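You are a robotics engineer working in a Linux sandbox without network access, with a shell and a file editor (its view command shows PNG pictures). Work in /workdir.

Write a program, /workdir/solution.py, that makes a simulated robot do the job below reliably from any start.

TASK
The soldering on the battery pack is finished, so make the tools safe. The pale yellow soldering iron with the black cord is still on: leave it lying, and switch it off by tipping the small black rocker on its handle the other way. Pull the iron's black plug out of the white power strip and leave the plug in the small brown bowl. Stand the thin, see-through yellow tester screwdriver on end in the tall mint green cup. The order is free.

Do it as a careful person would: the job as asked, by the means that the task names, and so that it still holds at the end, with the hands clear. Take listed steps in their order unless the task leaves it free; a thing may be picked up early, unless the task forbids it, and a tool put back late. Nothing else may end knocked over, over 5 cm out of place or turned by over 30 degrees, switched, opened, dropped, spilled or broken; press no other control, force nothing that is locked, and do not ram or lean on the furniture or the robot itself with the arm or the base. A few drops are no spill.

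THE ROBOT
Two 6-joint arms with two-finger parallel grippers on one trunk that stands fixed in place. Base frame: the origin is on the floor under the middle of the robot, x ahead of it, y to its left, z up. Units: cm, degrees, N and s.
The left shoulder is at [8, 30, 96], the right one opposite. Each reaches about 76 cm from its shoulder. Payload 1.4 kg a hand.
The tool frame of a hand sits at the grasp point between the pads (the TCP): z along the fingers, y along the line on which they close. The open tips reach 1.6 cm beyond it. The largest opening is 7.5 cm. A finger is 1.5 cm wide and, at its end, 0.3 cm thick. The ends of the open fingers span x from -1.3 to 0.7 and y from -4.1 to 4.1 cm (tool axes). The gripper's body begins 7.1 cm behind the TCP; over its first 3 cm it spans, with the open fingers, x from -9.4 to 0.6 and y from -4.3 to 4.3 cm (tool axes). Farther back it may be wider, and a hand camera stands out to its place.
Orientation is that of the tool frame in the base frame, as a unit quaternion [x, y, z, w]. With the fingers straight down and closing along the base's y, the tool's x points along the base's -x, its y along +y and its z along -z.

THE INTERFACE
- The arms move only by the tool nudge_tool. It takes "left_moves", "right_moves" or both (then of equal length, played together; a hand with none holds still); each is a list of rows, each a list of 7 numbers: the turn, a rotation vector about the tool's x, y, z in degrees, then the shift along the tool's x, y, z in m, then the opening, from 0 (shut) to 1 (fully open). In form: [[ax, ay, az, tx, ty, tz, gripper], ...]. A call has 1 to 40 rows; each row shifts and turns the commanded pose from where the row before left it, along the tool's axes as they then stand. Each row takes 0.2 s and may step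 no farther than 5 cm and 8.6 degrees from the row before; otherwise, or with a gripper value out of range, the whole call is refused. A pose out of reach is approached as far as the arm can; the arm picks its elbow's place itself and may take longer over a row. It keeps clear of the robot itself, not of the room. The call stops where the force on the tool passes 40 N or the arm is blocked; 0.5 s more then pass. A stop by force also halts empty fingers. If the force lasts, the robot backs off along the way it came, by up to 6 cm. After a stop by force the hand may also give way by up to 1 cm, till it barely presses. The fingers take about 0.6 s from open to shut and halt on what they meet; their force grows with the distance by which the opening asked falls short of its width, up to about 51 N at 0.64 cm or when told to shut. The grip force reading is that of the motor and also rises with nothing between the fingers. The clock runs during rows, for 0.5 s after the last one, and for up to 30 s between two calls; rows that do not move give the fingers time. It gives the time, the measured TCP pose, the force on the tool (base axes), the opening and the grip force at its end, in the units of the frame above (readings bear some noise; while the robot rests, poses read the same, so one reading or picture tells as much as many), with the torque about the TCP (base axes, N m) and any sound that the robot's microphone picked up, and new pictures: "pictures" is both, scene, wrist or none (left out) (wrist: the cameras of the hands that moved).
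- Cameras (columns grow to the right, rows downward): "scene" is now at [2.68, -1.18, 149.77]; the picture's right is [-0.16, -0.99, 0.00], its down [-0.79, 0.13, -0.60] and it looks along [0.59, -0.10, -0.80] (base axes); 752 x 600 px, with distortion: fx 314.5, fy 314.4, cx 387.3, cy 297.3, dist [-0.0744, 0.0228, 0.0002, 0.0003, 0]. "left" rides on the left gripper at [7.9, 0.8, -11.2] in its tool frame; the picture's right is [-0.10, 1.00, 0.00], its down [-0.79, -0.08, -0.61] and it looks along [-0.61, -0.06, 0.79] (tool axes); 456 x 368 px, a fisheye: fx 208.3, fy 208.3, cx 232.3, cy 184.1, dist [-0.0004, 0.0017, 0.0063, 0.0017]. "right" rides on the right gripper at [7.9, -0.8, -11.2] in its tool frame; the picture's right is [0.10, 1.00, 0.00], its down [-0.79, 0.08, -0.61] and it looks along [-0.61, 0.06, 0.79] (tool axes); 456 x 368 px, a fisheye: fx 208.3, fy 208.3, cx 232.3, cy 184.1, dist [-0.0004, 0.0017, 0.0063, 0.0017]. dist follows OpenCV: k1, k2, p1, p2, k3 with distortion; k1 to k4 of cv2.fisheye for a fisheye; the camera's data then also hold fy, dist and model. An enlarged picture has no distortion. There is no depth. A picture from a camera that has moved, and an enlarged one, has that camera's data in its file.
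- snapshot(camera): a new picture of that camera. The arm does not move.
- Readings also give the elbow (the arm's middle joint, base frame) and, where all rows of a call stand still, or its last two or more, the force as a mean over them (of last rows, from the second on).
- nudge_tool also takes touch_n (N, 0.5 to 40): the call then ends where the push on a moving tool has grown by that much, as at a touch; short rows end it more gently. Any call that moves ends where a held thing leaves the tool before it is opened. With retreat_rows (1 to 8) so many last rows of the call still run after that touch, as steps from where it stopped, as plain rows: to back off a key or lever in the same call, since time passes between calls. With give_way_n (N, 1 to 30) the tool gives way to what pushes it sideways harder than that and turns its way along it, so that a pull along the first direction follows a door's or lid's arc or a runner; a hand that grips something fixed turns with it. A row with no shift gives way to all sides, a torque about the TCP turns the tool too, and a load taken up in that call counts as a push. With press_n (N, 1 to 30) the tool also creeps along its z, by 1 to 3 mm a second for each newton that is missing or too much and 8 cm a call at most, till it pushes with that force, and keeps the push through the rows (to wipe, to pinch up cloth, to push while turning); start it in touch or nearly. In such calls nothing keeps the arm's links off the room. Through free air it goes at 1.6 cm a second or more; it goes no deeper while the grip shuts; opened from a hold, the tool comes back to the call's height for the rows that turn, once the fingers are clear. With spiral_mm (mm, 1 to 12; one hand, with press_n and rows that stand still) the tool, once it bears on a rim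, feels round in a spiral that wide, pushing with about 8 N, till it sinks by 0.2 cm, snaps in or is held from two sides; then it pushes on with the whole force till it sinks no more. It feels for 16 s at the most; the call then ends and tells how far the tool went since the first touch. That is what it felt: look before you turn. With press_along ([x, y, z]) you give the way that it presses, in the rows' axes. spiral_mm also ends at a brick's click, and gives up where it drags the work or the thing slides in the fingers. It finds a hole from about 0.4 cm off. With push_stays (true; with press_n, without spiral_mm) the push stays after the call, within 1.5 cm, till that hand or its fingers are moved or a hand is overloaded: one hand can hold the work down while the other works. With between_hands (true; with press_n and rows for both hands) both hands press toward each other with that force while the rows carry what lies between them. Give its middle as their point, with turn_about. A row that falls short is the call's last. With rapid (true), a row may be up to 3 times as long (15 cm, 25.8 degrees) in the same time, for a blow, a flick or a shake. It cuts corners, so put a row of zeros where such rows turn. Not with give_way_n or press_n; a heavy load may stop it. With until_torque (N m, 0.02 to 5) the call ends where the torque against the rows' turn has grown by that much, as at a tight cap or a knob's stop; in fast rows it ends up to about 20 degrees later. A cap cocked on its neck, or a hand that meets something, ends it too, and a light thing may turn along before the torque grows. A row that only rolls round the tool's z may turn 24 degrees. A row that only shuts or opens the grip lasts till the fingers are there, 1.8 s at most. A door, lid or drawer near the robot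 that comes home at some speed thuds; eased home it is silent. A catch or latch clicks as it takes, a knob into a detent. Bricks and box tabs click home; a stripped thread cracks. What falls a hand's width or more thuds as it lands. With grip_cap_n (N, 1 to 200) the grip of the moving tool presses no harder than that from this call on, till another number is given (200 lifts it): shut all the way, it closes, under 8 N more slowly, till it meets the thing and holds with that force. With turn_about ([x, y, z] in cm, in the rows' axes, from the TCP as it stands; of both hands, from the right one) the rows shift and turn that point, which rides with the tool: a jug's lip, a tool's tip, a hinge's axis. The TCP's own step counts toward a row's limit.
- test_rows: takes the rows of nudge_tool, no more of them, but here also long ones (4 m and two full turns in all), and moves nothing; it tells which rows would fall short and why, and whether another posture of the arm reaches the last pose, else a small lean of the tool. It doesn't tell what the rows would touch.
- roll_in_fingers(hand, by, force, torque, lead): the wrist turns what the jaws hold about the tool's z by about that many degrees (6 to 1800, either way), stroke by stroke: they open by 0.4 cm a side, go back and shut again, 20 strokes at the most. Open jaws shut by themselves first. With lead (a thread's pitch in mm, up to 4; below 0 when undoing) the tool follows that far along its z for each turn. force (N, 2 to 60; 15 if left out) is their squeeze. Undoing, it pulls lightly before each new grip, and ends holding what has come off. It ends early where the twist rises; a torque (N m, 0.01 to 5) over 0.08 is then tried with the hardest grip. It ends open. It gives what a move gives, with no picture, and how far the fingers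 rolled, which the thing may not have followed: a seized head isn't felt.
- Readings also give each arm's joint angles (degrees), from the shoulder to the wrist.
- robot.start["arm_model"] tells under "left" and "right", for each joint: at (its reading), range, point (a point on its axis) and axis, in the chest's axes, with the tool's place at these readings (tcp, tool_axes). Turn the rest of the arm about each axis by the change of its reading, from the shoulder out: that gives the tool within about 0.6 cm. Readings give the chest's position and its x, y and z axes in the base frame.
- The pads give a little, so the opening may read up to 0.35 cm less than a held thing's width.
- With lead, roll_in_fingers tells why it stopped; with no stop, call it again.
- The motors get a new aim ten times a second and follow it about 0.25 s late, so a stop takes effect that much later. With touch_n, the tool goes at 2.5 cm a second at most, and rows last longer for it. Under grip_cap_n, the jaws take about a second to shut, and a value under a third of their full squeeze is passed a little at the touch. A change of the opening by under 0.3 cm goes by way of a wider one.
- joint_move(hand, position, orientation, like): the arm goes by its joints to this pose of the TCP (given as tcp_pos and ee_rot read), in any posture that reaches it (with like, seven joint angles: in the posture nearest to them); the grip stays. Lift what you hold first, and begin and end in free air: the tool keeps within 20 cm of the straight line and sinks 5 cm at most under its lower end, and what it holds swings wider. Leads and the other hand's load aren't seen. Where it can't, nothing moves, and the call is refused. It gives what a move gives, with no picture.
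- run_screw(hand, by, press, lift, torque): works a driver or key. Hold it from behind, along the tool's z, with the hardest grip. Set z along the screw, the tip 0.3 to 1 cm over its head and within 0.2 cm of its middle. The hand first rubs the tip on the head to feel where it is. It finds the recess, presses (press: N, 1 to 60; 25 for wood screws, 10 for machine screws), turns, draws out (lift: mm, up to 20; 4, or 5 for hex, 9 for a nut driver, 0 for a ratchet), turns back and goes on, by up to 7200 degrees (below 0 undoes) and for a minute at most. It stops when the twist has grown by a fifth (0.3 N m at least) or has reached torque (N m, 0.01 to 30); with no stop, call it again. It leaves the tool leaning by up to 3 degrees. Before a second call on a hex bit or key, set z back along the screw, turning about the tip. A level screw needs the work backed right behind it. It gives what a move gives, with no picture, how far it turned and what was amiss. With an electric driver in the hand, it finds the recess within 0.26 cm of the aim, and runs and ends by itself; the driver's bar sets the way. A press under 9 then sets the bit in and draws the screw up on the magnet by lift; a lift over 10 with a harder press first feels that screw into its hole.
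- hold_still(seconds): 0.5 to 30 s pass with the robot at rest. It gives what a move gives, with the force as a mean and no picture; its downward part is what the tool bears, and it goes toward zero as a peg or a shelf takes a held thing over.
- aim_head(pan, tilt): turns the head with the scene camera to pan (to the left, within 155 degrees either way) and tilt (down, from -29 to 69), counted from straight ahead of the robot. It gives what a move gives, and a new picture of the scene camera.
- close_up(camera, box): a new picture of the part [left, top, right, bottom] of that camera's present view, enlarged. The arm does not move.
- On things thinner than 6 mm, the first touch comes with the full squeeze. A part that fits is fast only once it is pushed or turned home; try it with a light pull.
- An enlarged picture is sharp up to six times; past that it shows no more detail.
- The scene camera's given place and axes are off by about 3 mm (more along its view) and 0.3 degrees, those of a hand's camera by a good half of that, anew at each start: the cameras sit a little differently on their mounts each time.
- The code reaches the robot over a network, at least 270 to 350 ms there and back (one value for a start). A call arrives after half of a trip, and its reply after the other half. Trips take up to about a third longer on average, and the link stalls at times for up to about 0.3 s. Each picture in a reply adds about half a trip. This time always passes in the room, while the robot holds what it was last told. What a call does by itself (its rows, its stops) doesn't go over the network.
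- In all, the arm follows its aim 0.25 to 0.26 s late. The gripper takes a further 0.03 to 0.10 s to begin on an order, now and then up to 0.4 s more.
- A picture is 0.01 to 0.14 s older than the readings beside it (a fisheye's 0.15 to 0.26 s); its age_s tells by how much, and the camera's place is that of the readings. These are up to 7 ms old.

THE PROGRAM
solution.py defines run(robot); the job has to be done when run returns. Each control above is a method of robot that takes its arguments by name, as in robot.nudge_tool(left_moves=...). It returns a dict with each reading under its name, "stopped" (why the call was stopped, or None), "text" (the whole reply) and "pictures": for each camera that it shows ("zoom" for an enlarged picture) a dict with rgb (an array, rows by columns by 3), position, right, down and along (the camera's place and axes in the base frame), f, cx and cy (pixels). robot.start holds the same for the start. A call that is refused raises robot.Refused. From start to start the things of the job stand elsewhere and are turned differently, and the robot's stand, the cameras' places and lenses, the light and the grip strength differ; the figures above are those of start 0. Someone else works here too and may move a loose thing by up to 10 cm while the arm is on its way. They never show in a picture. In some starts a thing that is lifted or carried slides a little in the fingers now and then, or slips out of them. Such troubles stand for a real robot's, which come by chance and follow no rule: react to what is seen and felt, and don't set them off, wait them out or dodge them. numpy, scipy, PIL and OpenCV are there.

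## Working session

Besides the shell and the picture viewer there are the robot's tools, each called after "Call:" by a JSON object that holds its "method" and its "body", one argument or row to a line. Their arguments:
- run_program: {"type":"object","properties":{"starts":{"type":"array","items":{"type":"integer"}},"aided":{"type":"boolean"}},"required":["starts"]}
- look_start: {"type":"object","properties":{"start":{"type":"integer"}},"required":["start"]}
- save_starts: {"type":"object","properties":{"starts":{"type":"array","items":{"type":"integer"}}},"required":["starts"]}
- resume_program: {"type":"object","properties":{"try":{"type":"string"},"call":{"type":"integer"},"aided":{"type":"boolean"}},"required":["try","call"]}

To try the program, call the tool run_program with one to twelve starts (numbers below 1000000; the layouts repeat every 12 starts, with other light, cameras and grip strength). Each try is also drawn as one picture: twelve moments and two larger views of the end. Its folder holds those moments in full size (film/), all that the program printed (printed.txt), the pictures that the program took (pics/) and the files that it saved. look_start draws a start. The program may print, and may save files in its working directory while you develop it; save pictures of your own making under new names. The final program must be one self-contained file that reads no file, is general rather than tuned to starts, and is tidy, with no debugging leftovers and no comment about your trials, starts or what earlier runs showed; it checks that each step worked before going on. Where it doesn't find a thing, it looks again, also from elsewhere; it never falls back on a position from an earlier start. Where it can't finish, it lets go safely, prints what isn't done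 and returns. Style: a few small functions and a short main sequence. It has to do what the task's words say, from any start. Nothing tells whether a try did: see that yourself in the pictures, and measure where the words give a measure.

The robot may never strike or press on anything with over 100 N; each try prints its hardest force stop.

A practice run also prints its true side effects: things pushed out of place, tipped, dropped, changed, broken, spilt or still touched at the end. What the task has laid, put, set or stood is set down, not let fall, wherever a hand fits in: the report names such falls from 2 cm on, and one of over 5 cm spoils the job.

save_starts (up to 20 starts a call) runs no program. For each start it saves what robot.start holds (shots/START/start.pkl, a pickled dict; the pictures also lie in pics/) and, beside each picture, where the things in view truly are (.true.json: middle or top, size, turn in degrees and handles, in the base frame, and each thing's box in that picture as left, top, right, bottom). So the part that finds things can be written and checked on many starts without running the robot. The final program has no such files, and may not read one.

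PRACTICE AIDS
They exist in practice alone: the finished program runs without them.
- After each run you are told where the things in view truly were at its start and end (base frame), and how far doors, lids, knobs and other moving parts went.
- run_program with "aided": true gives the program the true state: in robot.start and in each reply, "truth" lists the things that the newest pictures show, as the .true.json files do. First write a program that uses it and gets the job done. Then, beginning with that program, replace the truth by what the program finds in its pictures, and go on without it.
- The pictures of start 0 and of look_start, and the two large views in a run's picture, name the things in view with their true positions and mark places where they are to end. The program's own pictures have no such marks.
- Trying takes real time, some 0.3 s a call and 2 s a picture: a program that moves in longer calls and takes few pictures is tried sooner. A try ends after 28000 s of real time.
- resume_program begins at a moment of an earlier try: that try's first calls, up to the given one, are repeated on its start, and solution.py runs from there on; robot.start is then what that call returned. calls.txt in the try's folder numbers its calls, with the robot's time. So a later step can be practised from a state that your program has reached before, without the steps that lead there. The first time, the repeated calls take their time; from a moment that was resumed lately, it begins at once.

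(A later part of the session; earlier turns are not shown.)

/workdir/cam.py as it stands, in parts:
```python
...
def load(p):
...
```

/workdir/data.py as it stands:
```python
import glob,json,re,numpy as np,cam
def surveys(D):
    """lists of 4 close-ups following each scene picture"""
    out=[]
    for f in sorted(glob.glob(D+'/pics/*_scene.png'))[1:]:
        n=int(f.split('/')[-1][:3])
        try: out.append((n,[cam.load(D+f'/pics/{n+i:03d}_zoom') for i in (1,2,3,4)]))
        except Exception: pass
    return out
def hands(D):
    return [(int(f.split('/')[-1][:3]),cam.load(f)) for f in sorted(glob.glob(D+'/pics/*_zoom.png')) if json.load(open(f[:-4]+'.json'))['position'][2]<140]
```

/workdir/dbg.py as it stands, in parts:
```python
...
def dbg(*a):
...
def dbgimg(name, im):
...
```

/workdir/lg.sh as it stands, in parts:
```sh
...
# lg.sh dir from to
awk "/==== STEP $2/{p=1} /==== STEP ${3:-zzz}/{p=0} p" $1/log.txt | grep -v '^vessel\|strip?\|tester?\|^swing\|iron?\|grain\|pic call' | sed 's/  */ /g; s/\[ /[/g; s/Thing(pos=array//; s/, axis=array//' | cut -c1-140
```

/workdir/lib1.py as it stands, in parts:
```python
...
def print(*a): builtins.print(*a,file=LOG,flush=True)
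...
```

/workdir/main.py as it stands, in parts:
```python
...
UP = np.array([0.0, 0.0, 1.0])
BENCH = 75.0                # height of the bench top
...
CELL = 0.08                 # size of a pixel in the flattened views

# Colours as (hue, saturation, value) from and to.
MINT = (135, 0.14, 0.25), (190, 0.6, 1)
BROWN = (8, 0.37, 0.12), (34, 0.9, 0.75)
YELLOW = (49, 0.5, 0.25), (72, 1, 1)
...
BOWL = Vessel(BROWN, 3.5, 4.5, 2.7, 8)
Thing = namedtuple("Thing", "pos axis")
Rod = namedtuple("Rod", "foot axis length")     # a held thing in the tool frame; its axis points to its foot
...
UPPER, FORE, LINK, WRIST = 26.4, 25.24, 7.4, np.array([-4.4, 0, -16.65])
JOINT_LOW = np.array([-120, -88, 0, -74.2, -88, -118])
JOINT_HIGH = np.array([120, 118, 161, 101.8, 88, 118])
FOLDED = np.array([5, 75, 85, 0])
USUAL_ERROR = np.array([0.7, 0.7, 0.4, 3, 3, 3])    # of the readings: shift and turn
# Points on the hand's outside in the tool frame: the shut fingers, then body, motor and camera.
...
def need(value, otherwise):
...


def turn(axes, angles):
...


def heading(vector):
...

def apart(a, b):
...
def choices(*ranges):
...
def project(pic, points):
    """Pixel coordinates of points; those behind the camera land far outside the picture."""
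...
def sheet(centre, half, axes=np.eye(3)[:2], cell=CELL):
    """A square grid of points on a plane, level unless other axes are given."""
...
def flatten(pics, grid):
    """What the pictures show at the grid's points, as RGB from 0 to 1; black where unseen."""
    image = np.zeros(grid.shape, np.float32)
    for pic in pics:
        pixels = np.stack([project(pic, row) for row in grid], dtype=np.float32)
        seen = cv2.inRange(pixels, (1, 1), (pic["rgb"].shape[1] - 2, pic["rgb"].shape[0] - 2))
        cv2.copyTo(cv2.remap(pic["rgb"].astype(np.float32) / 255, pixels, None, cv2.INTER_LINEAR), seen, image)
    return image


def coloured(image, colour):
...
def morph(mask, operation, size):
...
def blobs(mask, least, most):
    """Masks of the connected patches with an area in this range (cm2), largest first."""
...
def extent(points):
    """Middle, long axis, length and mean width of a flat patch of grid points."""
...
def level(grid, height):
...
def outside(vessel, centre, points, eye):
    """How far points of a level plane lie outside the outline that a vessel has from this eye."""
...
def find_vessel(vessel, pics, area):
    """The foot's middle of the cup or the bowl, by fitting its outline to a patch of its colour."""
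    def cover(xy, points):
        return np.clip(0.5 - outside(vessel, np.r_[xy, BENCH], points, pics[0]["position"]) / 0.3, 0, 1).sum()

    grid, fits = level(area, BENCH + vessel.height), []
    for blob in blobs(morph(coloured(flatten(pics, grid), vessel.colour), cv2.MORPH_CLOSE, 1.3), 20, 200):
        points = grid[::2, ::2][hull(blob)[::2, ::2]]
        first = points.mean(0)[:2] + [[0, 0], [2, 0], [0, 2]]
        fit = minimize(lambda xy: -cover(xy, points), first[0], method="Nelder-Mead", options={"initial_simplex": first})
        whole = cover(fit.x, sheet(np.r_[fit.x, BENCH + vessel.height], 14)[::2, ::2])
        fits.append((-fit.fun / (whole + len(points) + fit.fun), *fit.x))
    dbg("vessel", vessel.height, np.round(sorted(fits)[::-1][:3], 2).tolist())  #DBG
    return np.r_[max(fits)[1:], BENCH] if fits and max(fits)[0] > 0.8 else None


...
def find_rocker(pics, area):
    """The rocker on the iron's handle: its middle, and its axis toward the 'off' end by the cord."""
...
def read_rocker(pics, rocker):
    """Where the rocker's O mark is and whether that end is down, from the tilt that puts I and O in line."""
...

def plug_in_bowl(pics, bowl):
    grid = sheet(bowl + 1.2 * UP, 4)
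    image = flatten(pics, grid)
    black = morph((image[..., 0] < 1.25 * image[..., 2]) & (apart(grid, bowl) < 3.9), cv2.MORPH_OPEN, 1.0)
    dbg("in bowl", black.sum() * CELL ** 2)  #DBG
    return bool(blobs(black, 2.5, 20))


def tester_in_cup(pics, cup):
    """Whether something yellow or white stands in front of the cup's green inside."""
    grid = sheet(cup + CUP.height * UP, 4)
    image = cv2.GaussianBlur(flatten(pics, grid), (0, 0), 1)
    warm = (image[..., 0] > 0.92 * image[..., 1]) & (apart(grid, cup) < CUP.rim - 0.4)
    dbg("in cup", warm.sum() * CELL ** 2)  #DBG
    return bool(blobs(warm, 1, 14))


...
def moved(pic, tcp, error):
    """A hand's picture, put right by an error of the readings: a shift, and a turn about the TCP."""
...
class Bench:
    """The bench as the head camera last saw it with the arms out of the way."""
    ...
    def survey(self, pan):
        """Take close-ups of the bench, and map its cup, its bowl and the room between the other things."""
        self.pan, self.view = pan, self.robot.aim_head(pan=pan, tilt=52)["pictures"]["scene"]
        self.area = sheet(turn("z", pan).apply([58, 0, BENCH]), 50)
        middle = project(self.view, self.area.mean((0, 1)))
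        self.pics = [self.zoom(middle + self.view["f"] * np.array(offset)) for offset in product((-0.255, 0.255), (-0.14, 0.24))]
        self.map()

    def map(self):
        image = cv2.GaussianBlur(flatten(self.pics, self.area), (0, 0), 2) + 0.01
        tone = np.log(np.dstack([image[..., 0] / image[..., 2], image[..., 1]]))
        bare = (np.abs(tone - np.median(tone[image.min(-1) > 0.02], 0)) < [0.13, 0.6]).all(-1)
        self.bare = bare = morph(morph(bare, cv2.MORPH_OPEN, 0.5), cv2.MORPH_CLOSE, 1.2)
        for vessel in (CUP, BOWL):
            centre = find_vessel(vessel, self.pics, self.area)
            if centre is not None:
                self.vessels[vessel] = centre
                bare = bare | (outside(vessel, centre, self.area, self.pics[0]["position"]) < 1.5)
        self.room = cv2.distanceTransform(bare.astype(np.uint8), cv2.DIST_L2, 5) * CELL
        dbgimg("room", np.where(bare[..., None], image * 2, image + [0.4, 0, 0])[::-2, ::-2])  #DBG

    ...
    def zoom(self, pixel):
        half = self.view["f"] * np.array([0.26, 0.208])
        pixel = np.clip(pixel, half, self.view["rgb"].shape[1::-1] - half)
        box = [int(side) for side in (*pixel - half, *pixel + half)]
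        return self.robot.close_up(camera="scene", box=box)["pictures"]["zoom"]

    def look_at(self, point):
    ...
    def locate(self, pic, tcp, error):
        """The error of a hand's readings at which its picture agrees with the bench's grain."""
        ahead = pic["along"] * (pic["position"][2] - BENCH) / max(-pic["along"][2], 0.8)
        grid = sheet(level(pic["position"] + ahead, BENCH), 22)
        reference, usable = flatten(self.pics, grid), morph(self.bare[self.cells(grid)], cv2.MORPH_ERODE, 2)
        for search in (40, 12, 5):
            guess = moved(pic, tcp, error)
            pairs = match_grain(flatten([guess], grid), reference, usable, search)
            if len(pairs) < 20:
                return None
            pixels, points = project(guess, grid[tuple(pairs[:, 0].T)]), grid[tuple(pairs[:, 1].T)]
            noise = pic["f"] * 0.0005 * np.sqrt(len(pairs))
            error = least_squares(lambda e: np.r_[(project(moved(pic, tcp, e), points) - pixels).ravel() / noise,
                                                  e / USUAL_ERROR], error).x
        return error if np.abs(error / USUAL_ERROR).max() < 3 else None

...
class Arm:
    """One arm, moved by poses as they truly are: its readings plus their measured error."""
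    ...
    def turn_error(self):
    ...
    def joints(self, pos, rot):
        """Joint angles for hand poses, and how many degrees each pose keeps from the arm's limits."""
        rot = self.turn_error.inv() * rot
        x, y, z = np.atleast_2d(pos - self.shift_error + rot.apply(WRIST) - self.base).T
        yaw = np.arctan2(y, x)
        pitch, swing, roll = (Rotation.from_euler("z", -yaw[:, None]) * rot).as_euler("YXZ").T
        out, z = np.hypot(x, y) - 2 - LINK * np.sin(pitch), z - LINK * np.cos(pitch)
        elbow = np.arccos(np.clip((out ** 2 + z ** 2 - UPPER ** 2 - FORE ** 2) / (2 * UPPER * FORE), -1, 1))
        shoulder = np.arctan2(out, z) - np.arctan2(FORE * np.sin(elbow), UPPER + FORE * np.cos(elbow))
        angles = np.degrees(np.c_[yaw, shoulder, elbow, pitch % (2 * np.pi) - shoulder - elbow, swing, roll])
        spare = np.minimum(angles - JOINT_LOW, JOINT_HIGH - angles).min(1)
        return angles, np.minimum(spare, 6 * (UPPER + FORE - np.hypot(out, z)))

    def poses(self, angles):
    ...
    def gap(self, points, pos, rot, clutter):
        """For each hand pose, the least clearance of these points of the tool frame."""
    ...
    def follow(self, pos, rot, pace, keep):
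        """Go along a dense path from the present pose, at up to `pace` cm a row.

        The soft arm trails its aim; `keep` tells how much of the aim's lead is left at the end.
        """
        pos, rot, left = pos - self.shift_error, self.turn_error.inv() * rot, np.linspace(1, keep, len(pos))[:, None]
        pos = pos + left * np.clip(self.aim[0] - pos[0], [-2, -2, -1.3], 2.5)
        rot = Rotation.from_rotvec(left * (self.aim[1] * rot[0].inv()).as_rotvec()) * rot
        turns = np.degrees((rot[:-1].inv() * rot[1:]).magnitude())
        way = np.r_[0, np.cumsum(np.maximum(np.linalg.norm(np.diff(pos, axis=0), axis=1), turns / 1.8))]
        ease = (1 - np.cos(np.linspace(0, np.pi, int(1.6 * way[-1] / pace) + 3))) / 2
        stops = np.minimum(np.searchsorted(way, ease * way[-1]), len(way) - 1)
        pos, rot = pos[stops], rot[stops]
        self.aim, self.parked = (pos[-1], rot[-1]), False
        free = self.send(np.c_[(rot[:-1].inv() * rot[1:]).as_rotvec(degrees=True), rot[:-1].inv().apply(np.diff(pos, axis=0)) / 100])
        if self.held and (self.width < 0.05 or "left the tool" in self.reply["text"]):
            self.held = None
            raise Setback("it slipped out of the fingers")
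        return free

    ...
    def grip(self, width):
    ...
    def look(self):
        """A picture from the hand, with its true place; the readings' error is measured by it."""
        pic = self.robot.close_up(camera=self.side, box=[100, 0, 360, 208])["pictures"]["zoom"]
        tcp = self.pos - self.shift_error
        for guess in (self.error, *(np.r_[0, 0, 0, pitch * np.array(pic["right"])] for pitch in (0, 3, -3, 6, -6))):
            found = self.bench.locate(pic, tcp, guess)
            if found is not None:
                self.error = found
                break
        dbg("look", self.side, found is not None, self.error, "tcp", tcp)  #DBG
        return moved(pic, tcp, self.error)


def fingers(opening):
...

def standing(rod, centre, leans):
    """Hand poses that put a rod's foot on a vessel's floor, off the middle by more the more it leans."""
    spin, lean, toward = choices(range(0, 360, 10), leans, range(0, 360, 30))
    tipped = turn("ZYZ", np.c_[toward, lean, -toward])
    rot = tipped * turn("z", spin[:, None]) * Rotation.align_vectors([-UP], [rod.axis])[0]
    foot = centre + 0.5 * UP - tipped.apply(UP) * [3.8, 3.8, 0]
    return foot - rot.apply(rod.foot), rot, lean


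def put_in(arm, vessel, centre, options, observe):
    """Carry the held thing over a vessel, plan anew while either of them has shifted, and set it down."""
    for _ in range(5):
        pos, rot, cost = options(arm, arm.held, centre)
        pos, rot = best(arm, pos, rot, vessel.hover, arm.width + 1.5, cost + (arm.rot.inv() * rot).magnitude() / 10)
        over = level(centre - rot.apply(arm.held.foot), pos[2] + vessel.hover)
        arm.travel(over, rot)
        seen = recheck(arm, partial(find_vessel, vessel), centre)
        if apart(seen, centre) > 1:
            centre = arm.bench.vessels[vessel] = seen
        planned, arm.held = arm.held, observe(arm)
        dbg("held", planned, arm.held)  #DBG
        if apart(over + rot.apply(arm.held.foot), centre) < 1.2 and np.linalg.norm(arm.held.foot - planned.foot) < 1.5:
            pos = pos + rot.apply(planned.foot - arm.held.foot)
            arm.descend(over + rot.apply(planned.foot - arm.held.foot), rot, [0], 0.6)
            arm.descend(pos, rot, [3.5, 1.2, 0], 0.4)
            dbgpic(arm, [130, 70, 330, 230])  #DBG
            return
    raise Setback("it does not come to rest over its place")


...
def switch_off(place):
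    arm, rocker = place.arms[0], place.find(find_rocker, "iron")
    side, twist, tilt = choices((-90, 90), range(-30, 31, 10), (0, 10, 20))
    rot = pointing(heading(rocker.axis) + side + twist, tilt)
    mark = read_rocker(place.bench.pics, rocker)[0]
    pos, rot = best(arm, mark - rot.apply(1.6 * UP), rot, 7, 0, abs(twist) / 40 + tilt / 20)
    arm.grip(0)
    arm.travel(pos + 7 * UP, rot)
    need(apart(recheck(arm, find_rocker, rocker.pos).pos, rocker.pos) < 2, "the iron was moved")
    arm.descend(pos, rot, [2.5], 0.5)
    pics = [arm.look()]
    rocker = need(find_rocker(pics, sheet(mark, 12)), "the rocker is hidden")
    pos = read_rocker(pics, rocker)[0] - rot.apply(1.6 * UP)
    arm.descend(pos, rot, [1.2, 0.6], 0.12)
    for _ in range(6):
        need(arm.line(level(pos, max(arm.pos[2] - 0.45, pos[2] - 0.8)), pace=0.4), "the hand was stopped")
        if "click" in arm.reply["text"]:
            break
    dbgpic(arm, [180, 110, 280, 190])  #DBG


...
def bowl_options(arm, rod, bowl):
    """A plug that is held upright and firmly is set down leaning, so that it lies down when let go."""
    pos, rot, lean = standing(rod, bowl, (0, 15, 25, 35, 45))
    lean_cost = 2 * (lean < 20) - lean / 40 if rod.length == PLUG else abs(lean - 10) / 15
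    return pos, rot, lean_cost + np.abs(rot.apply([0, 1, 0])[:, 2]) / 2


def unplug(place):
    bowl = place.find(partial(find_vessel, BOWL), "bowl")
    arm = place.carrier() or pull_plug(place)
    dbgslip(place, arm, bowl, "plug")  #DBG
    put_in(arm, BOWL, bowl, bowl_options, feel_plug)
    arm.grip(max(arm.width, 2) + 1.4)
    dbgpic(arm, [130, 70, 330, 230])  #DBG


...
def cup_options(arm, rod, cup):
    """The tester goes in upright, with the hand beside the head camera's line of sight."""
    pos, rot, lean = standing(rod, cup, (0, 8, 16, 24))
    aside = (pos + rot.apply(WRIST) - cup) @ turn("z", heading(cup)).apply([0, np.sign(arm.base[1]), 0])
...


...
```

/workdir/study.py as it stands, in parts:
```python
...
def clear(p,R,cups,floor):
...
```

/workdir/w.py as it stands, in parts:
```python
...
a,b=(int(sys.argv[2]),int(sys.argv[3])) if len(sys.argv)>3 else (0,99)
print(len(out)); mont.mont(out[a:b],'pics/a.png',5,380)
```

```bash
cd /workdir && python3 - <<'E'
s=open('main.py').read()
def rep(a,b,n=1):
    global s
    assert s.count(a)==n,(a,s.count(a))
    s=s.replace(a,b)
rep("BROWN = (8, 0.37, 0.12), (34, 0.9, 0.75)","BROWN = (8, 0.34, 0.12), (34, 0.9, 0.75)")
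rep("# Colours as (hue, saturation, value) from and to.\n","# Colours as (hue, saturation, value) from and to, in light that gives the bench this tint.\nWOOD = np.array([1.1, 1.0, 0.92])\n")
rep("USUAL_ERROR = np.array([0.7, 0.7, 0.4, 3, 3, 3])","USUAL_ERROR = np.array([0.7, 0.7, 0.5, 3, 3, 3])")
rep("np.abs(error / USUAL_ERROR).max() < 3","np.abs(error / USUAL_ERROR).max() < 4.5")
rep('''        cv2.copyTo(cv2.remap(pic["rgb"].astype(np.float32) / 255, pixels, None, cv2.INTER_LINEAR), seen, image)
    return image
''','''        rgb = np.clip(pic["rgb"] * np.float32(pic.get("gain", 1) / 255), 0, 1)
        cv2.copyTo(cv2.remap(rgb, pixels, None, cv2.INTER_LINEAR), seen, image)
    return image


def white_balance(pic, points):
    """Gains that take out a picture's colour cast, from points that lie mostly on the bare bench."""
    seen = flatten([pic], points[None])[0]
    wood = np.median([WOOD, *seen[seen.all(-1)]], 0)
    return WOOD * wood[1] / wood
''')
rep('''    for blob in blobs(morph(coloured(flatten(pics, grid), vessel.colour), cv2.MORPH_CLOSE, 1.3), 20, 200):
''','''    patches = morph(morph(coloured(flatten(pics, grid), vessel.colour), cv2.MORPH_OPEN, 0.35), cv2.MORPH_CLOSE, 1.3)
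    for blob in blobs(patches, 20, 200):
''')
rep('''        middle = project(self.view, self.area.mean((0, 1)))
''','''        self.gain = white_balance(self.view, self.area[::10, ::10].reshape(-1, 3))
        middle = project(self.view, self.area.mean((0, 1)))
''')
rep('''        return self.robot.close_up(camera="scene", box=box)["pictures"]["zoom"]
''','''        return dict(self.robot.close_up(camera="scene", box=box)["pictures"]["zoom"], gain=self.gain)
''')
rep('''        return moved(pic, tcp, self.error)
''','''        pic = moved(pic, tcp, self.error)
        return dict(pic, gain=white_balance(pic, self.bench.area[::10, ::10][self.bench.bare[::10, ::10]]))

    def off_centre(self, pic):
        """How far the shut fingers are beside the place that the hand's picture gives them, by the slit between them."""
        grid = sheet(self.pos + self.rot.apply([0.6, -0.05, -2.9]), 0.7, self.rot.apply([[0, 0, 1], [0, 1, 0]]), 0.02)
        slit = cv2.GaussianBlur(flatten([pic], grid), (0, 0), 6).mean((0, 2)).argmin()
        return grid[:, slit].mean(0) - grid.mean((0, 1))
''')
rep("/ (2 * UPPER * FORE), -1, 1))","/ (2 * UPPER * FORE), -1, 0.985))")
rep('''        pos, rot, left = pos - self.shift_error, self.turn_error.inv() * rot, np.linspace(1, keep, len(pos))[:, None]
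        pos = pos + left * np.clip(self.aim[0] - pos[0], [-2, -2, -1.3], 2.5)
        rot = Rotation.from_rotvec(left * (self.aim[1] * rot[0].inv()).as_rotvec()) * rot
''','''        left = np.linspace(1, keep, len(pos))[:, None]
        pos = pos + left * np.clip(self.aim[0] + self.shift_error - pos[0], [-2, -2, -1.3], 2.5)
        rot = Rotation.from_rotvec(left * (self.turn_error * self.aim[1] * rot[0].inv()).as_rotvec()) * rot
        pos, rot = self.poses(np.clip(self.joints(pos, rot)[0], JOINT_LOW, JOINT_HIGH))
        pos, rot = pos - self.shift_error, self.turn_error.inv() * rot
''')
rep("""up to `pace` cm a row.

""","""up to `pace` cm a row, keeping within reach.

""")
rep('''    pics = [arm.look()]
    rocker = need(find_rocker(pics, sheet(mark, 12)), "the rocker is hidden")
    pos = read_rocker(pics, rocker)[0] - rot.apply(1.6 * UP)
''','''    pic = arm.look()
    rocker = need(find_rocker([pic], sheet(mark, 12)), "the rocker is hidden")
    pos = read_rocker([pic], rocker)[0] + 0.17 * rocker.axis - rot.apply(1.6 * UP) - arm.off_centre(pic)
    dbg("off centre", arm.off_centre(pic))  #DBG
''')
open('main.py','w').write(s)
E
cat > t.py <<'E'
import data, main as m, numpy as np, cv2, glob, re
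np.set_printoptions(precision=2,suppress=True,linewidth=200)
m.dbg=lambda *a:None; m.dbgimg=lambda *a:None
class Rb: start={"right_tcp_pos":np.array([30,-30,100.]),"right_ee_rot":[0,1,0,0],"right_gripper_width":2.6}
for D,rod in (('runs/015_start150',(1.99,0.05,1.99)),('runs/015_start151',(2.3,0,1.94)),('runs/015_start147',(2.0,0,1.94))):
    S=data.surveys(D)
    b=m.Bench(None); b.pics=S[0][1]; b.area=m.sheet(m.turn("z",-12).apply([58,0,75.]),50); b.map()
    arm=m.Arm(Rb,"right",b); print(b.vessels.get(m.BOWL))
    if m.BOWL not in b.vessels: continue
    rod=m.Rod(np.array(rod),np.array([0.87,0,0.5]),m.PLUG)
    for err in ([0,0,0,0,0,0],[0.6,0,-0.95,-2.2,2.6,3]):
      arm.error=np.array(err,float)
      pos,rot,lean=m.standing(rod,b.vessels[m.BOWL],(0,15,20,25,30,35,45))
      reach=np.minimum(arm.joints(pos,rot)[1],arm.joints(pos+8*m.UP,rot)[1])/4
      body=arm.gap(m.BODY,pos,rot,m.CLUTTER); fing=2*arm.gap(m.fingers(4.1),pos,rot,-9)
      sc=np.min([reach,body,fing],0)
      for L in np.unique(lean):
        i=np.argmax(np.where(lean==L,sc,-99)); z=rot[i].apply(m.UP)
        print(L,pos[i],'head %.0f tilt %.0f'%(m.heading(z),np.degrees(np.arccos(-z[2]))),'bank %.2f'%rot[i].apply([0,1,0])[2],np.array([reach[i],body[i],fing[i]]))
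E
python3 t.py
```

```text
[ 74.79 -36.44  75.  ]
0.0 [ 74.08 -36.24  78.22] head -20 tilt 60 bank 0.00 [4.45 1.6  1.42]
15.0 [ 73.95 -36.85  78.26] head 2 tilt 51 bank -0.20 [1.12 2.09 0.94]
20.0 [ 73.88 -36.79  78.19] head -12 tilt 52 bank -0.30 [1.18 3.68 0.37]
25.0 [ 74.06 -36.95  77.98] head -14 tilt 63 bank -0.42 [6.25 0.81 0.26]
30.0 [ 74.06 -37.03  77.88] head -16 tilt 64 bank -0.50 [6.37 0.66 0.22]
35.0 [ 75.   -37.41  77.75] head 42 tilt 66 bank -0.57 [0.81 0.38 0.19]
45.0 [ 74.06 -37.25  77.46] head -22 tilt 69 bank -0.71 [6.17 0.26 0.13]
0.0 [ 74.08 -36.24  78.22] head -20 tilt 60 bank 0.00 [5.88 1.6  1.42]
15.0 [ 73.95 -36.01  78.26] head -13 tilt 49 bank 0.17 [1.88 3.01 1.21]
20.0 [ 73.91 -36.91  78.23] head -2 tilt 49 bank -0.26 [1.89 2.09 0.69]
25.0 [ 73.87 -36.98  78.18] head -6 tilt 47 bank -0.32 [0.65 2.17 0.43]
30.0 [ 74.93 -37.37  77.88] head 44 tilt 64 bank -0.50 [2.09 0.24 0.22]
35.0 [ 75.   -37.41  77.75] head 42 tilt 66 bank -0.57 [3.68 0.38 0.19]
45.0 [ 74.06 -37.25  77.46] head -22 tilt 69 bank -0.71 [7.15 0.26 0.13]
[ 64.78 -32.91  75.  ]
0.0 [ 64.37 -32.56  78.46] head -40 tilt 60 bank 0.00 [12.32  1.84  1.98]
15.0 [ 64.04 -32.91  78.5 ] head 0 tilt 45 bank 0.00 [12.2   4.91  2.7 ]
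20.0 [ 63.99 -32.91  78.47] head 0 tilt 40 bank 0.00 [9.25 5.22 2.63]
25.0 [ 64.01 -33.24  78.41] head 15 tilt 36 bank -0.07 [5.98 5.4  2.57]
30.0 [ 63.97 -32.55  78.33] head -13 tilt 31 bank 0.09 [3.63 5.57 2.51]
35.0 [ 64.17 -33.59  78.21] head 22 tilt 29 bank -0.20 [2.51 4.52 2.22]
45.0 [ 64.51 -31.98  77.92] head -22 tilt 28 bank 0.35 [4.24 4.65 0.88]
0.0 [ 64.37 -32.56  78.46] head -40 tilt 60 bank 0.00 [12.02  1.84  1.98]
15.0 [ 64.04 -32.91  78.5 ] head 0 tilt 45 bank 0.00 [14.25  4.91  2.7 ]
20.0 [ 63.99 -32.91  78.47] head 0 tilt 40 bank 0.00 [11.33  5.22  2.63]
25.0 [ 64.01 -33.24  78.41] head 15 tilt 36 bank -0.07 [8.26 5.4  2.57]
30.0 [ 63.97 -32.55  78.33] head -13 tilt 31 bank 0.09 [5.64 5.57 2.51]
35.0 [ 63.94 -32.53  78.23] head -10 tilt 26 bank 0.10 [2.97 5.71 2.43]
45.0 [ 64.14 -32.17  77.95] head -7 tilt 22 bank 0.24 [1.78 5.26 1.83]
None
```

```bash
cd /workdir && python3 - <<'E'
s=open('main.py').read()
def rep(a,b,n=1):
    global s
    assert s.count(a)==n,(a,s.count(a))
    s=s.replace(a,b)
rep('''def standing(rod, centre, leans):
    """Hand poses that put a rod's foot on a vessel's floor, off the middle by more the more it leans."""
    spin, lean, toward = choices(range(0, 360, 10), leans, range(0, 360, 30))
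    tipped = turn("ZYZ", np.c_[toward, lean, -toward])
    rot = tipped * turn("z", spin[:, None]) * Rotation.align_vectors([-UP], [rod.axis])[0]
    foot = centre + 0.5 * UP - tipped.apply(UP) * [3.8, 3.8, 0]
''','''def standing(rod, centre, leans, room):
    """Hand poses that put a rod's foot on a vessel's floor, up to `room` off the middle if it leans."""
    spin, lean, toward = choices(range(0, 360, 10), leans, range(0, 360, 20))
    rot = turn("ZYZ", np.c_[toward, lean, spin - toward]) * Rotation.align_vectors([-UP], [rod.axis])[0]
    foot = centre + 0.5 * UP - turn("z", toward[:, None]).apply([room, 0, 0]) * np.minimum(lean / 25, 1)[:, None]
''')
rep("standing(rod, cup, (0, 8, 16, 24))","standing(rod, cup, (0, 8, 16, 24), 1.6)")
rep("standing(rod, bowl, (0, 15, 25, 35, 45))","standing(rod, bowl, (0, 15, 22, 28, 35, 45), 2.2)")
open('main.py','w').write(s)
s=open('t.py').read().replace("(0,15,20,25,30,35,45))","(0,15,22,28,35,45),2.2); pos=pos+RISE*m.UP").replace("for err in ([0,0,0,0,0,0],[0.6,0,-0.95,-2.2,2.6,3]):","for err,RISE in (([0,0,0,0,0,0],0),([0,0,0,0,0,0],0.4)):").replace("fingers(4.1)","fingers(3.6)").replace("b.area=m.sheet(m.turn(\"z\",-12).apply([58,0,75.]),50);","b.area=m.sheet(m.turn(\"z\",-12).apply([58,0,75.]),50); g=m.white_balance(b.pics[0],b.area[::10,::10].reshape(-1,3)); b.pics=[dict(p,gain=g) for p in b.pics];")
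open('t.py','w').write(s)
E
python3 t.py
```

```text
[ 74.74 -36.41  75.  ]
0.0 [ 74.03 -36.21  78.22] head -20 tilt 60 bank 0.00 [4.53 1.6  1.53]
15.0 [ 73.72 -37.11  78.26] head 2 tilt 51 bank -0.20 [1.41 1.98 1.2 ]
22.0 [ 73.85 -37.35  78.09] head -13 tilt 59 bank -0.37 [4.63 1.94 1.15]
28.0 [ 73.85 -37.35  77.98] head -17 tilt 59 bank -0.46 [4.45 2.02 0.93]
35.0 [ 74.13 -37.21  77.75] head -8 tilt 66 bank -0.57 [7.74 0.52 0.57]
45.0 [ 74.51 -37.18  77.46] head 28 tilt 69 bank -0.71 [ 6.92  0.   -0.1 ]
0.0 [ 74.   -36.46  78.62] head 0 tilt 60 bank 0.00 [5.22 2.   2.29]
15.0 [ 73.7  -36.99  78.63] head -9 tilt 54 bank -0.22 [2.42 3.63 1.68]
22.0 [ 73.85 -37.35  78.49] head -13 tilt 59 bank -0.37 [4.55 2.34 1.32]
28.0 [ 73.85 -37.35  78.38] head -17 tilt 59 bank -0.46 [4.38 2.42 1.23]
35.0 [ 73.9  -36.96  78.15] head -28 tilt 66 bank -0.57 [4.38 0.81 0.87]
45.0 [ 74.07 -36.85  77.86] head -12 tilt 69 bank -0.71 [8.25 0.66 0.19]
[ 64.73 -32.87  75.  ]
0.0 [ 64.32 -33.22  78.46] head 40 tilt 60 bank 0.00 [11.09  1.84  2.11]
15.0 [ 63.66 -32.87  78.5 ] head 0 tilt 45 bank 0.00 [12.76  5.    2.83]
22.0 [ 63.41 -32.87  78.45] head 0 tilt 38 bank 0.00 [8.85 5.43 2.5 ]
28.0 [ 63.45 -32.87  78.37] head 0 tilt 32 bank 0.00 [5.04 5.69 2.49]
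35.0 [ 64.12 -33.57  78.21] head 22 tilt 29 bank -0.20 [2.6  4.52 2.44]
45.0 [ 64.28 -32.63  77.92] head 8 tilt 28 bank 0.35 [2.25 4.62 1.32]
0.0 [ 64.32 -33.22  78.86] head 40 tilt 60 bank 0.00 [11.09  2.24  2.85]
15.0 [ 63.66 -32.87  78.9 ] head 0 tilt 45 bank 0.00 [12.61  5.38  3.09]
22.0 [ 64.25 -31.68  78.82] head -40 tilt 42 bank 0.19 [7.15 4.23 2.81]
28.0 [ 63.65 -32.21  78.75] head -9 tilt 35 bank 0.16 [6.64 5.71 2.88]
35.0 [ 63.91 -33.32  78.61] head 2 tilt 29 bank -0.20 [2.94 5.77 3.02]
45.0 [ 64.28 -32.63  78.32] head 8 tilt 28 bank 0.35 [2.1  5.02 1.99]
[ 69.45 -30.06  75.  ]
0.0 [ 68.76 -30.06  78.2 ] head 0 tilt 60 bank 0.00 [13.66  1.27  1.55]
15.0 [ 68.17 -30.06  78.29] head 0 tilt 45 bank 0.00 [6.39 2.82 2.53]
22.0 [ 67.89 -30.06  78.26] head 0 tilt 38 bank 0.00 [2.54 3.38 2.14]
28.0 [ 68.42 -31.15  78.16] head 15 tilt 38 bank -0.23 [2.01 1.95 1.49]
35.0 [ 68.83 -31.05  78.01] head 15 tilt 38 bank -0.37 [2.77 1.66 0.7 ]
45.0 [ 69.13 -30.79  77.78] head 22 tilt 35 bank -0.45 [1.99 1.54 0.36]
0.0 [ 68.76 -30.06  78.6 ] head 0 tilt 60 bank 0.00 [13.58  1.67  2.3 ]
15.0 [ 68.17 -30.06  78.69] head 0 tilt 45 bank 0.00 [6.25 3.22 2.71]
22.0 [ 67.89 -30.06  78.66] head 0 tilt 38 bank 0.00 [2.4  3.78 2.36]
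28.0 [ 68.11 -30.74  78.56] head -5 tilt 38 bank -0.23 [1.9  2.7  2.27]
35.0 [ 68.83 -31.05  78.41] head 15 tilt 38 bank -0.37 [2.64 1.97 1.37]
45.0 [ 69.13 -30.79  78.18] head 22 tilt 35 bank -0.45 [1.86 1.65 0.83]
```

```bash
cd /workdir && python3 - <<'E'
s=open('main.py').read()
def rep(a,b,n=1):
    global s
    assert s.count(a)==n,(a,s.count(a))
    s=s.replace(a,b)
rep("lean_cost = 2 * (lean < 20) - lean / 40 if","lean_cost = np.interp(lean, [15, 28, 45], [2, 0, -0.3]) if")
rep("arm.grip(max(arm.width, 2) + 1.4)","arm.grip(max(arm.width, 2.3) + 1.1)")
rep("vessel.hover, arm.width + 1.5, cost","vessel.hover, arm.width + 1.1, cost")
open('main.py','w').write(s)
E
cat >> data.py <<'E'
def balanced(D,n,pics):
    import main as m
    area=m.sheet(m.turn("z",-12).apply([58,0,75.]),50)
    g=m.white_balance(cam.load(D+f'/pics/{n:03d}_scene'),area[::10,::10].reshape(-1,3))
    return [dict(p,gain=g) for p in pics]
def truth(D,name,before=None):
    t=open(D+'/log.txt').read()
    if before and before in t: t=t[:t.index(before)]
    return [np.array(eval(x),float) for x in re.findall(r'TRUE %s (\([^)]*\))'%name,t)]
E
cat > t.py <<'E'
import data, main as m, numpy as np, cv2, glob, re, mont
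np.set_printoptions(precision=2,suppress=True,linewidth=200)
m.dbg=lambda *a:None
out=[]
for D in sorted(glob.glob('runs/014_*'))+['runs/015_start153']:
    if '139' in D: continue
    S=data.surveys(D); k=1 if '014' in D else 3
    A,B=(data.balanced(D,*S[i]) for i in (0,k))
    t=data.truth(D,'plug')[-1]; print(D[-3:],t)
    grid=m.sheet(t[:3],8)
    old,new=(np.log(cv2.GaussianBlur(m.flatten(p,grid),(0,0),2)+0.01) for p in (A,B))
    ch=new-old; ch-=np.median(ch,(0,1))
    im=m.flatten(B,grid)
    grey=(new[...,0]-new[...,2]<0.07)&(new.max(-1)<np.log(0.3))
    changed=(ch[...,2]-ch[...,0]>0.07)|(ch.max(-1)<-0.7)
    v=np.dstack([grey&changed,grey,changed]).astype(np.float32)
    pic=np.hstack([np.clip(im[::-1,::-1]*1.5,0,1)**0.7,v[::-1,::-1]])
    pic=(pic[...,::-1]*255).astype(np.uint8).copy(); cv2.putText(pic,D[-3:],(4,14),0,0.5,(0,255,255),1); out.append(pic)
cv2.imwrite('pics/a.png',np.vstack([np.hstack(out[i:i+4]) for i in range(0,12,4)]))
E
python3 t.py
```

```text
132 [ 70.3 -29.4  76.1 108.   99. ]
133 [ 66.  -29.   76.5  18.   82. ]
134 [  61.5  -38.9   75.9 -100.    83. ]
135 [ 70.3 -31.7  78.1  37.   99. ]
136 [ 70.3 -21.5  78.2 -79.    1. ]
137 [ 70.8 -33.3  76.3  64.  105. ]
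138 [ 75.9 -37.9  78.2  51.   99. ]
140 [ 66.2 -32.3  76.6 -22.   78. ]
141 [  69.9  -38.6   77.1 -105.    47. ]
142 [ 71.1 -33.1  76.5 -10.   81. ]
143 [ 70.9 -26.3  76.1 103.   99. ]
153 [ 75.7 -34.   76.4  75.  106. ]
```

View /workdir/pics/a.png

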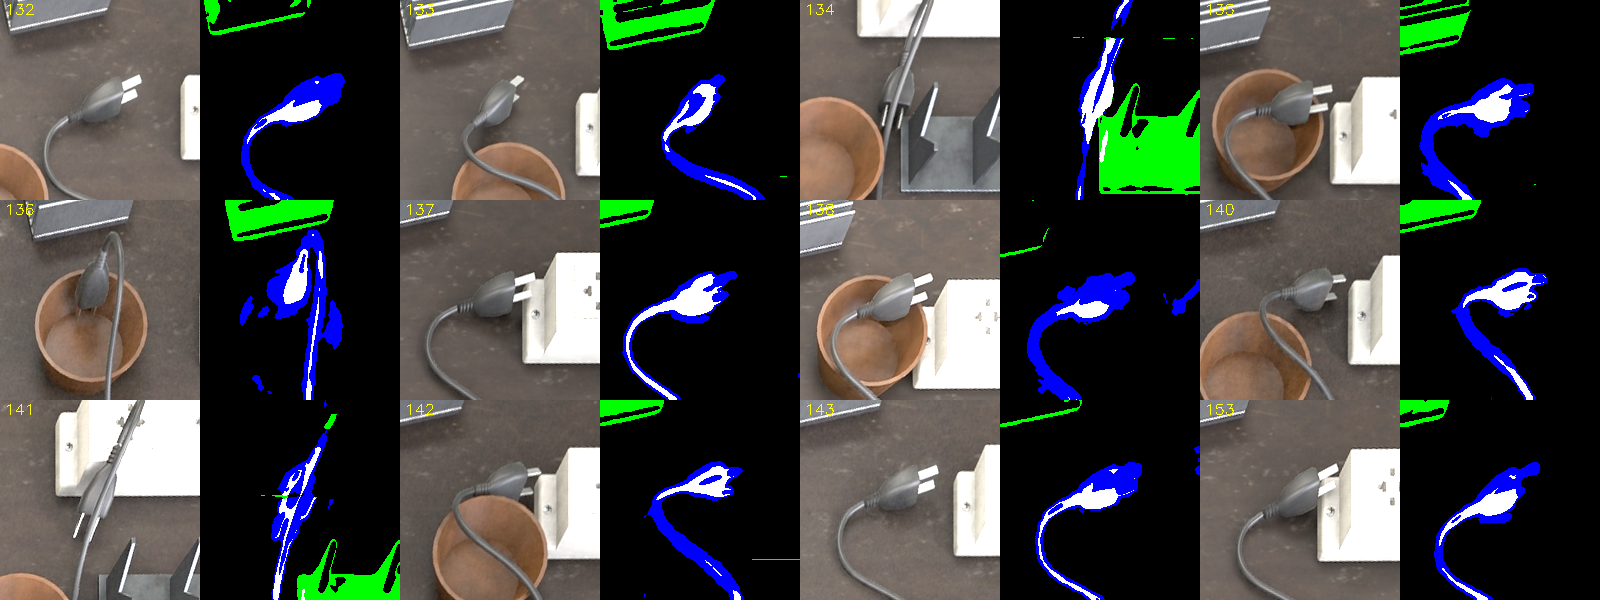

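```bash
cd /workdir && python3 - <<'E'
s=open('main.py').read()
def rep(a,b,n=1):
    global s
    assert s.count(a)==n,(a,s.count(a))
    s=s.replace(a,b)
a=s.index("def plug_in_bowl"); b=s.index("def tester_in_cup")
s=s[:a]+'''def tones(pics, grid):
    """Redness and brightness, as logarithms: the first tells black plastic from shadow on the wood."""
    image = cv2.GaussianBlur(flatten(pics, grid), (0, 0), 2) + 0.01
    return np.log(image[..., 0] / image[..., 2]), np.log(image[..., 1])


def find_loose_plug(before, bowl, pics, area):
    """The plug where it has fallen, on the bench or on the bowl: a black lump that was not there before."""
    grid, eye = level(area, BENCH + 1.3), pics[0]["position"]
    (red_then, bright_then), (red, bright) = tones(before, grid), tones(pics, grid)
    new = ((red < red_then - 0.06) | (bright < bright_then - 0.7)) & (red < 0.2) & (abs(bright + 1.8) < 1.2)
    for blob in blobs(morph(morph(new, cv2.MORPH_CLOSE, 0.4), cv2.MORPH_OPEN, 1.2), 2.5, 12):
        middle = grid[blob].mean(0)
        raised = middle + (eye - middle) * 2 / (eye[2] - middle[2])
        dbg("loose?", middle, blob.sum() * CELL ** 2, apart(raised, bowl))  #DBG
        axis = extent(grid[new & (apart(grid, middle) < 3)])[1]
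        return Thing(raised if apart(raised, bowl) < 4.2 or np.median(bright_then[blob]) > -0.6 else middle, axis)
    return None


def plug_in_bowl(pics, bowl):
    grid = sheet(bowl + 1.7 * UP, 6)
    black = (tones(pics, grid)[0] < 0.3) & (outside(BOWL, bowl, grid, pics[0]["position"]) < -0.2)
    dbg("in bowl", [(blob.sum() * CELL ** 2, apart(grid[blob].mean(0), bowl)) for blob in blobs(morph(black, cv2.MORPH_OPEN, 1), 1, 20)])  #DBG
    return any(apart(grid[blob].mean(0), bowl) < 2.4 for blob in blobs(morph(black, cv2.MORPH_OPEN, 1), 2.5, 12))


'''+s[b:]
rep('''        image = cv2.GaussianBlur(flatten(self.pics, self.area), (0, 0), 2) + 0.01
        tone = np.log(np.dstack([image[..., 0] / image[..., 2], image[..., 1]]))
        bare = (np.abs(tone - np.median(tone[image.min(-1) > 0.02], 0)) < [0.13, 0.6]).all(-1)
''','''        tone = np.dstack(tones(self.pics, self.area))
        bare = (np.abs(tone - np.median(tone[tone[..., 1] > -4], 0)) < [0.13, 0.6]).all(-1)
''')
rep('''        dbgimg("room", np.where(bare[..., None], image * 2, image + [0.4, 0, 0])[::-2, ::-2])  #DBG''','''        image = flatten(self.pics, self.area[::2, ::2]); dbgimg("room", np.where(bare[::2, ::2, None], image * 2, image + [0.4, 0, 0])[::-1, ::-1])  #DBG''')
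open('main.py','w').write(s)
E
cat > t.py <<'E'
import data, main as m, numpy as np, cv2, glob, re, mont
np.set_printoptions(precision=1,suppress=True,linewidth=200,legacy="1.25")
L=[]
m.dbg=lambda *a:L.append(a)
area=m.sheet(m.turn("z",-12).apply([58,0,75.]),50)
for D in sorted(glob.glob('runs/014_*'))+['runs/015_start153']:
    if '139' in D: continue
    S=data.surveys(D); k=1 if '014' in D else 3
    A,B=(data.balanced(D,*S[i]) for i in (0,k))
    t=data.truth(D,'plug')[-1]; bowl=m.find_vessel(m.BOWL,A,area); L.clear()
    f=m.find_loose_plug(A,bowl,B,area)
    from scipy.spatial.transform import Rotation as R
    print(D[-3:],t,'err',f and f.pos-t[:3],f and round(m.heading(f.axis)%180-180),np.round(L[-1][2:],1) if L else '', m.plug_in_bowl(B,bowl),np.round(L[-1][1],1).tolist())
for D in sorted(glob.glob('runs/01[135]_*')):
    S=data.surveys(D)
    if len(S)<2 or not data.truth(D,'plug'): continue
    B=data.balanced(D,*S[-1]); bowl=m.find_vessel(m.BOWL,B,area)
    t=data.truth(D,'plug')[-1]; tb=data.truth(D,'bowl')[-1]
    if bowl is None: print(D,'no bowl'); continue
    print(D[5:],t[2:],round(m.apart(t,tb),1),m.plug_in_bowl(B,bowl),np.round(L[-1][1],1).tolist())
E
python3 t.py
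```

```text
132 [ 70.3 -29.4  76.1 108.   99. ] err [-0.6  0.2  0.2] -60 [11.6 10.6] False []
133 [ 66.  -29.   76.5  18.   82. ] err [-0.3  0.2 -0.2] -42 [10.1  6.9] False []
134 [  61.5  -38.9   75.9 -100.    83. ] err None None  False []
135 [ 70.3 -31.7  78.1  37.   99. ] err [-0.5  0.4  0.2] -71 [10.   2.1] False [[10.1, 3.3]]
136 [ 70.3 -21.5  78.2 -79.    1. ] err [1.3 0.4 0.1] -22 [7.4 2.8] False [[6.2, 3.8]]
137 [ 70.8 -33.3  76.3  64.  105. ] err None None  False []
138 [ 75.9 -37.9  78.2  51.   99. ] err [-0.   0.4  0.1] -60 [9.8 2.4] False [[10.0, 3.5]]
140 [ 66.2 -32.3  76.6 -22.   78. ] err None None  False []
141 [  69.9  -38.6   77.1 -105.    47. ] err None None  False []
142 [ 71.1 -33.1  76.5 -10.   81. ] err [ 1.7 -1.  -0.2] -79 [9.1 5.1] False []
143 [ 70.9 -26.3  76.1 103.   99. ] err [0.4 0.4 0.2] -66 [11.7 15.3] False []
153 [ 75.7 -34.   76.4  75.  106. ] err None None  False []
011_start120 [  1.1  10.  100. ] 58.6 False []
011_start121 [ 76.5 -21.   77. ] 0.2 True [[10.2, 0.3]]
011_start122 [76.4 -7.  78. ] 0.4 True [[8.2, 0.5]]
011_start123 [ 78.2 -97.    7. ] 1.9 True [[10.1, 1.9]]
011_start124 [ 77. -74.  72.] 1.2 True [[11.4, 1.1]]
011_start125 [  76.5 -163.    77. ] 0.2 False [[12.1, 0.8]]
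011_start126 [ 78.2 -67.   22. ] 0.8 True [[8.8, 2.3]]
011_start127 [ 76.6 -76.   73. ] 0.6 True [[10.2, 0.3]]
011_start128 [  76.6 -164.    71. ] 1.5 True [[10.3, 1.6]]
011_start129 [ 76.4 -25.   79. ] 0.3 True [[8.2, 0.2]]
011_start130 [ 78.1 -12.   95. ] 3.0 False [[7.6, 4.1]]
011_start131 [76.5 20.  77. ] 0.1 False [[14.2, 0.7]]
013_start120 [  76.8 -102.    70. ] 1.6 True [[8.2, 1.7]]
013_start123 [  76.9 -149.    74. ] 0.7 True [[9.2, 0.8]]
013_start126 [ 77. -72.  71.] 1.4 False [[13.1, 1.0]]
013_start130 [  76.7 -120.    70. ] 0.9 True [[7.7, 0.9]]
runs/015_start144 no bowl
015_start145 [  76.5 -157.    75. ] 0.4 True [[9.6, 0.4]]
015_start146 [76.5 -4.  78. ] 0.3 True [[8.3, 0.4]]
015_start147 [ 79.6 -90.    0. ] 10.6 False []
015_start148 [ 77. -78.  72.] 1.3 True [[11.1, 1.2]]
015_start149 [ 76.5 173.   76. ] 0.6 True [[9.4, 0.6], [1.8, 3.0]]
015_start150 [ 78.2 -85.   11. ] 0.6 True [[10.8, 2.1]]
015_start151 [ 81. -93.  17.] 18.3 False []
015_start152 [  76.6 -155.    71. ] 1.6 True [[8.7, 1.5], [1.8, 4.2]]
015_start153 [ 76.4  75.  106. ] 17.1 False []
015_start154 [ 77. -66.  72.] 1.2 True [[9.1, 0.9]]
015_start155 [  76.4 -164.    79. ] 0.4 False [[15.5, 1.0]]
```

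```bash
cd /workdir && sed -i 's/cv2.MORPH_OPEN, 1.2), 2.5, 12)/cv2.MORPH_OPEN, 1.2), 4, 22)/; s/cv2.MORPH_OPEN, 1), 2.5, 12))/cv2.MORPH_OPEN, 1), 4, 22))/' main.py && python3 t.py | head -12 && cat > t2.py <<'E'
import data, main as m, numpy as np, cv2, glob
L=[]; m.dbg=lambda *a:L.append(a)
out=[];sc=[]
for D in sorted(glob.glob('runs/01[135]_*')):
    S=data.surveys(D)
    if len(S)<2 or not data.truth(D,'bowl'): continue
    B=data.balanced(D,*S[-1]); tb=data.truth(D,'bowl')[-1]; c=np.r_[tb[:2],77.7]
    m.find_vessel(m.BOWL,B,m.sheet(c,14)); s=L[-1][2][0][0] if L[-1][2] else 0
    g=m.sheet(c,7); im=m.flatten(B,g); k=m.coloured(im,m.BROWN)
    p=np.hstack([np.clip(im*1.5,0,1),np.where(k[...,None],[1,1,0],im)])[::-1,::-1]
    out.append((s,D,(p[...,::-1]*255).astype(np.uint8)))
out.sort(key=lambda o:o[0]); print([(o[0],o[1][-3:]) for o in out])
cv2.imwrite('pics/a.png',np.vstack([np.hstack([o[2] for o in out[i:i+4]]) for i in (0,4)]))
E
python3 t2.py
```

```text
132 [ 70.3 -29.4  76.1 108.   99. ] err [-0.6  0.2  0.2] -60 [11.6 10.6] False []
133 [ 66.  -29.   76.5  18.   82. ] err [-0.3  0.2 -0.2] -42 [10.1  6.9] False []
134 [  61.5  -38.9   75.9 -100.    83. ] err [0.7 0.2 0.4] -19 [13.5  7. ] False []
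135 [ 70.3 -31.7  78.1  37.   99. ] err [-0.5  0.4  0.2] -71 [10.   2.1] False [[10.1, 3.3]]
136 [ 70.3 -21.5  78.2 -79.    1. ] err [1.3 0.4 0.1] -22 [7.4 2.8] False [[6.2, 3.8]]
137 [ 70.8 -33.3  76.3  64.  105. ] err [0.2 0.5 0. ] -65 [12.4 14.7] False []
138 [ 75.9 -37.9  78.2  51.   99. ] err [-0.   0.4  0.1] -60 [9.8 2.4] False [[10.0, 3.5]]
140 [ 66.2 -32.3  76.6 -22.   78. ] err [ 1.  -0.9 -0.3] -75 [13.2  6.7] False []
141 [  69.9  -38.6   77.1 -105.    47. ] err [ 0.5  0.  -0.8] -17 [15.9 10.9] False []
142 [ 71.1 -33.1  76.5 -10.   81. ] err [ 1.7 -1.  -0.2] -79 [9.1 5.1] False []
143 [ 70.9 -26.3  76.1 103.   99. ] err [0.4 0.4 0.2] -66 [11.7 15.3] False []
153 [ 75.7 -34.   76.4  75.  106. ] err [ 0.3  0.3 -0.1] -51 [12.2 14.9] False []
[(0.66, '144'), (0.91, '126'), (0.91, '130'), (0.92, '123'), (0.92, '130'), (0.92, '152'), (0.92, '154'), (0.93, '126'), (0.93, '147'), (0.93, '148'), (0.93, '150'), (0.94, '122'), (0.94, '124'), (0.94, '127'), (0.94, '128'), (0.94, '129'), (0.94, '145'), (0.94, '151'), (0.95, '121'), (0.95, '123'), (0.95, '125'), (0.95, '120'), (0.95, '146'), (0.95, '153'), (0.95, '155'), (0.96, '120'), (0.96, '131'), (0.96, '149')]
```

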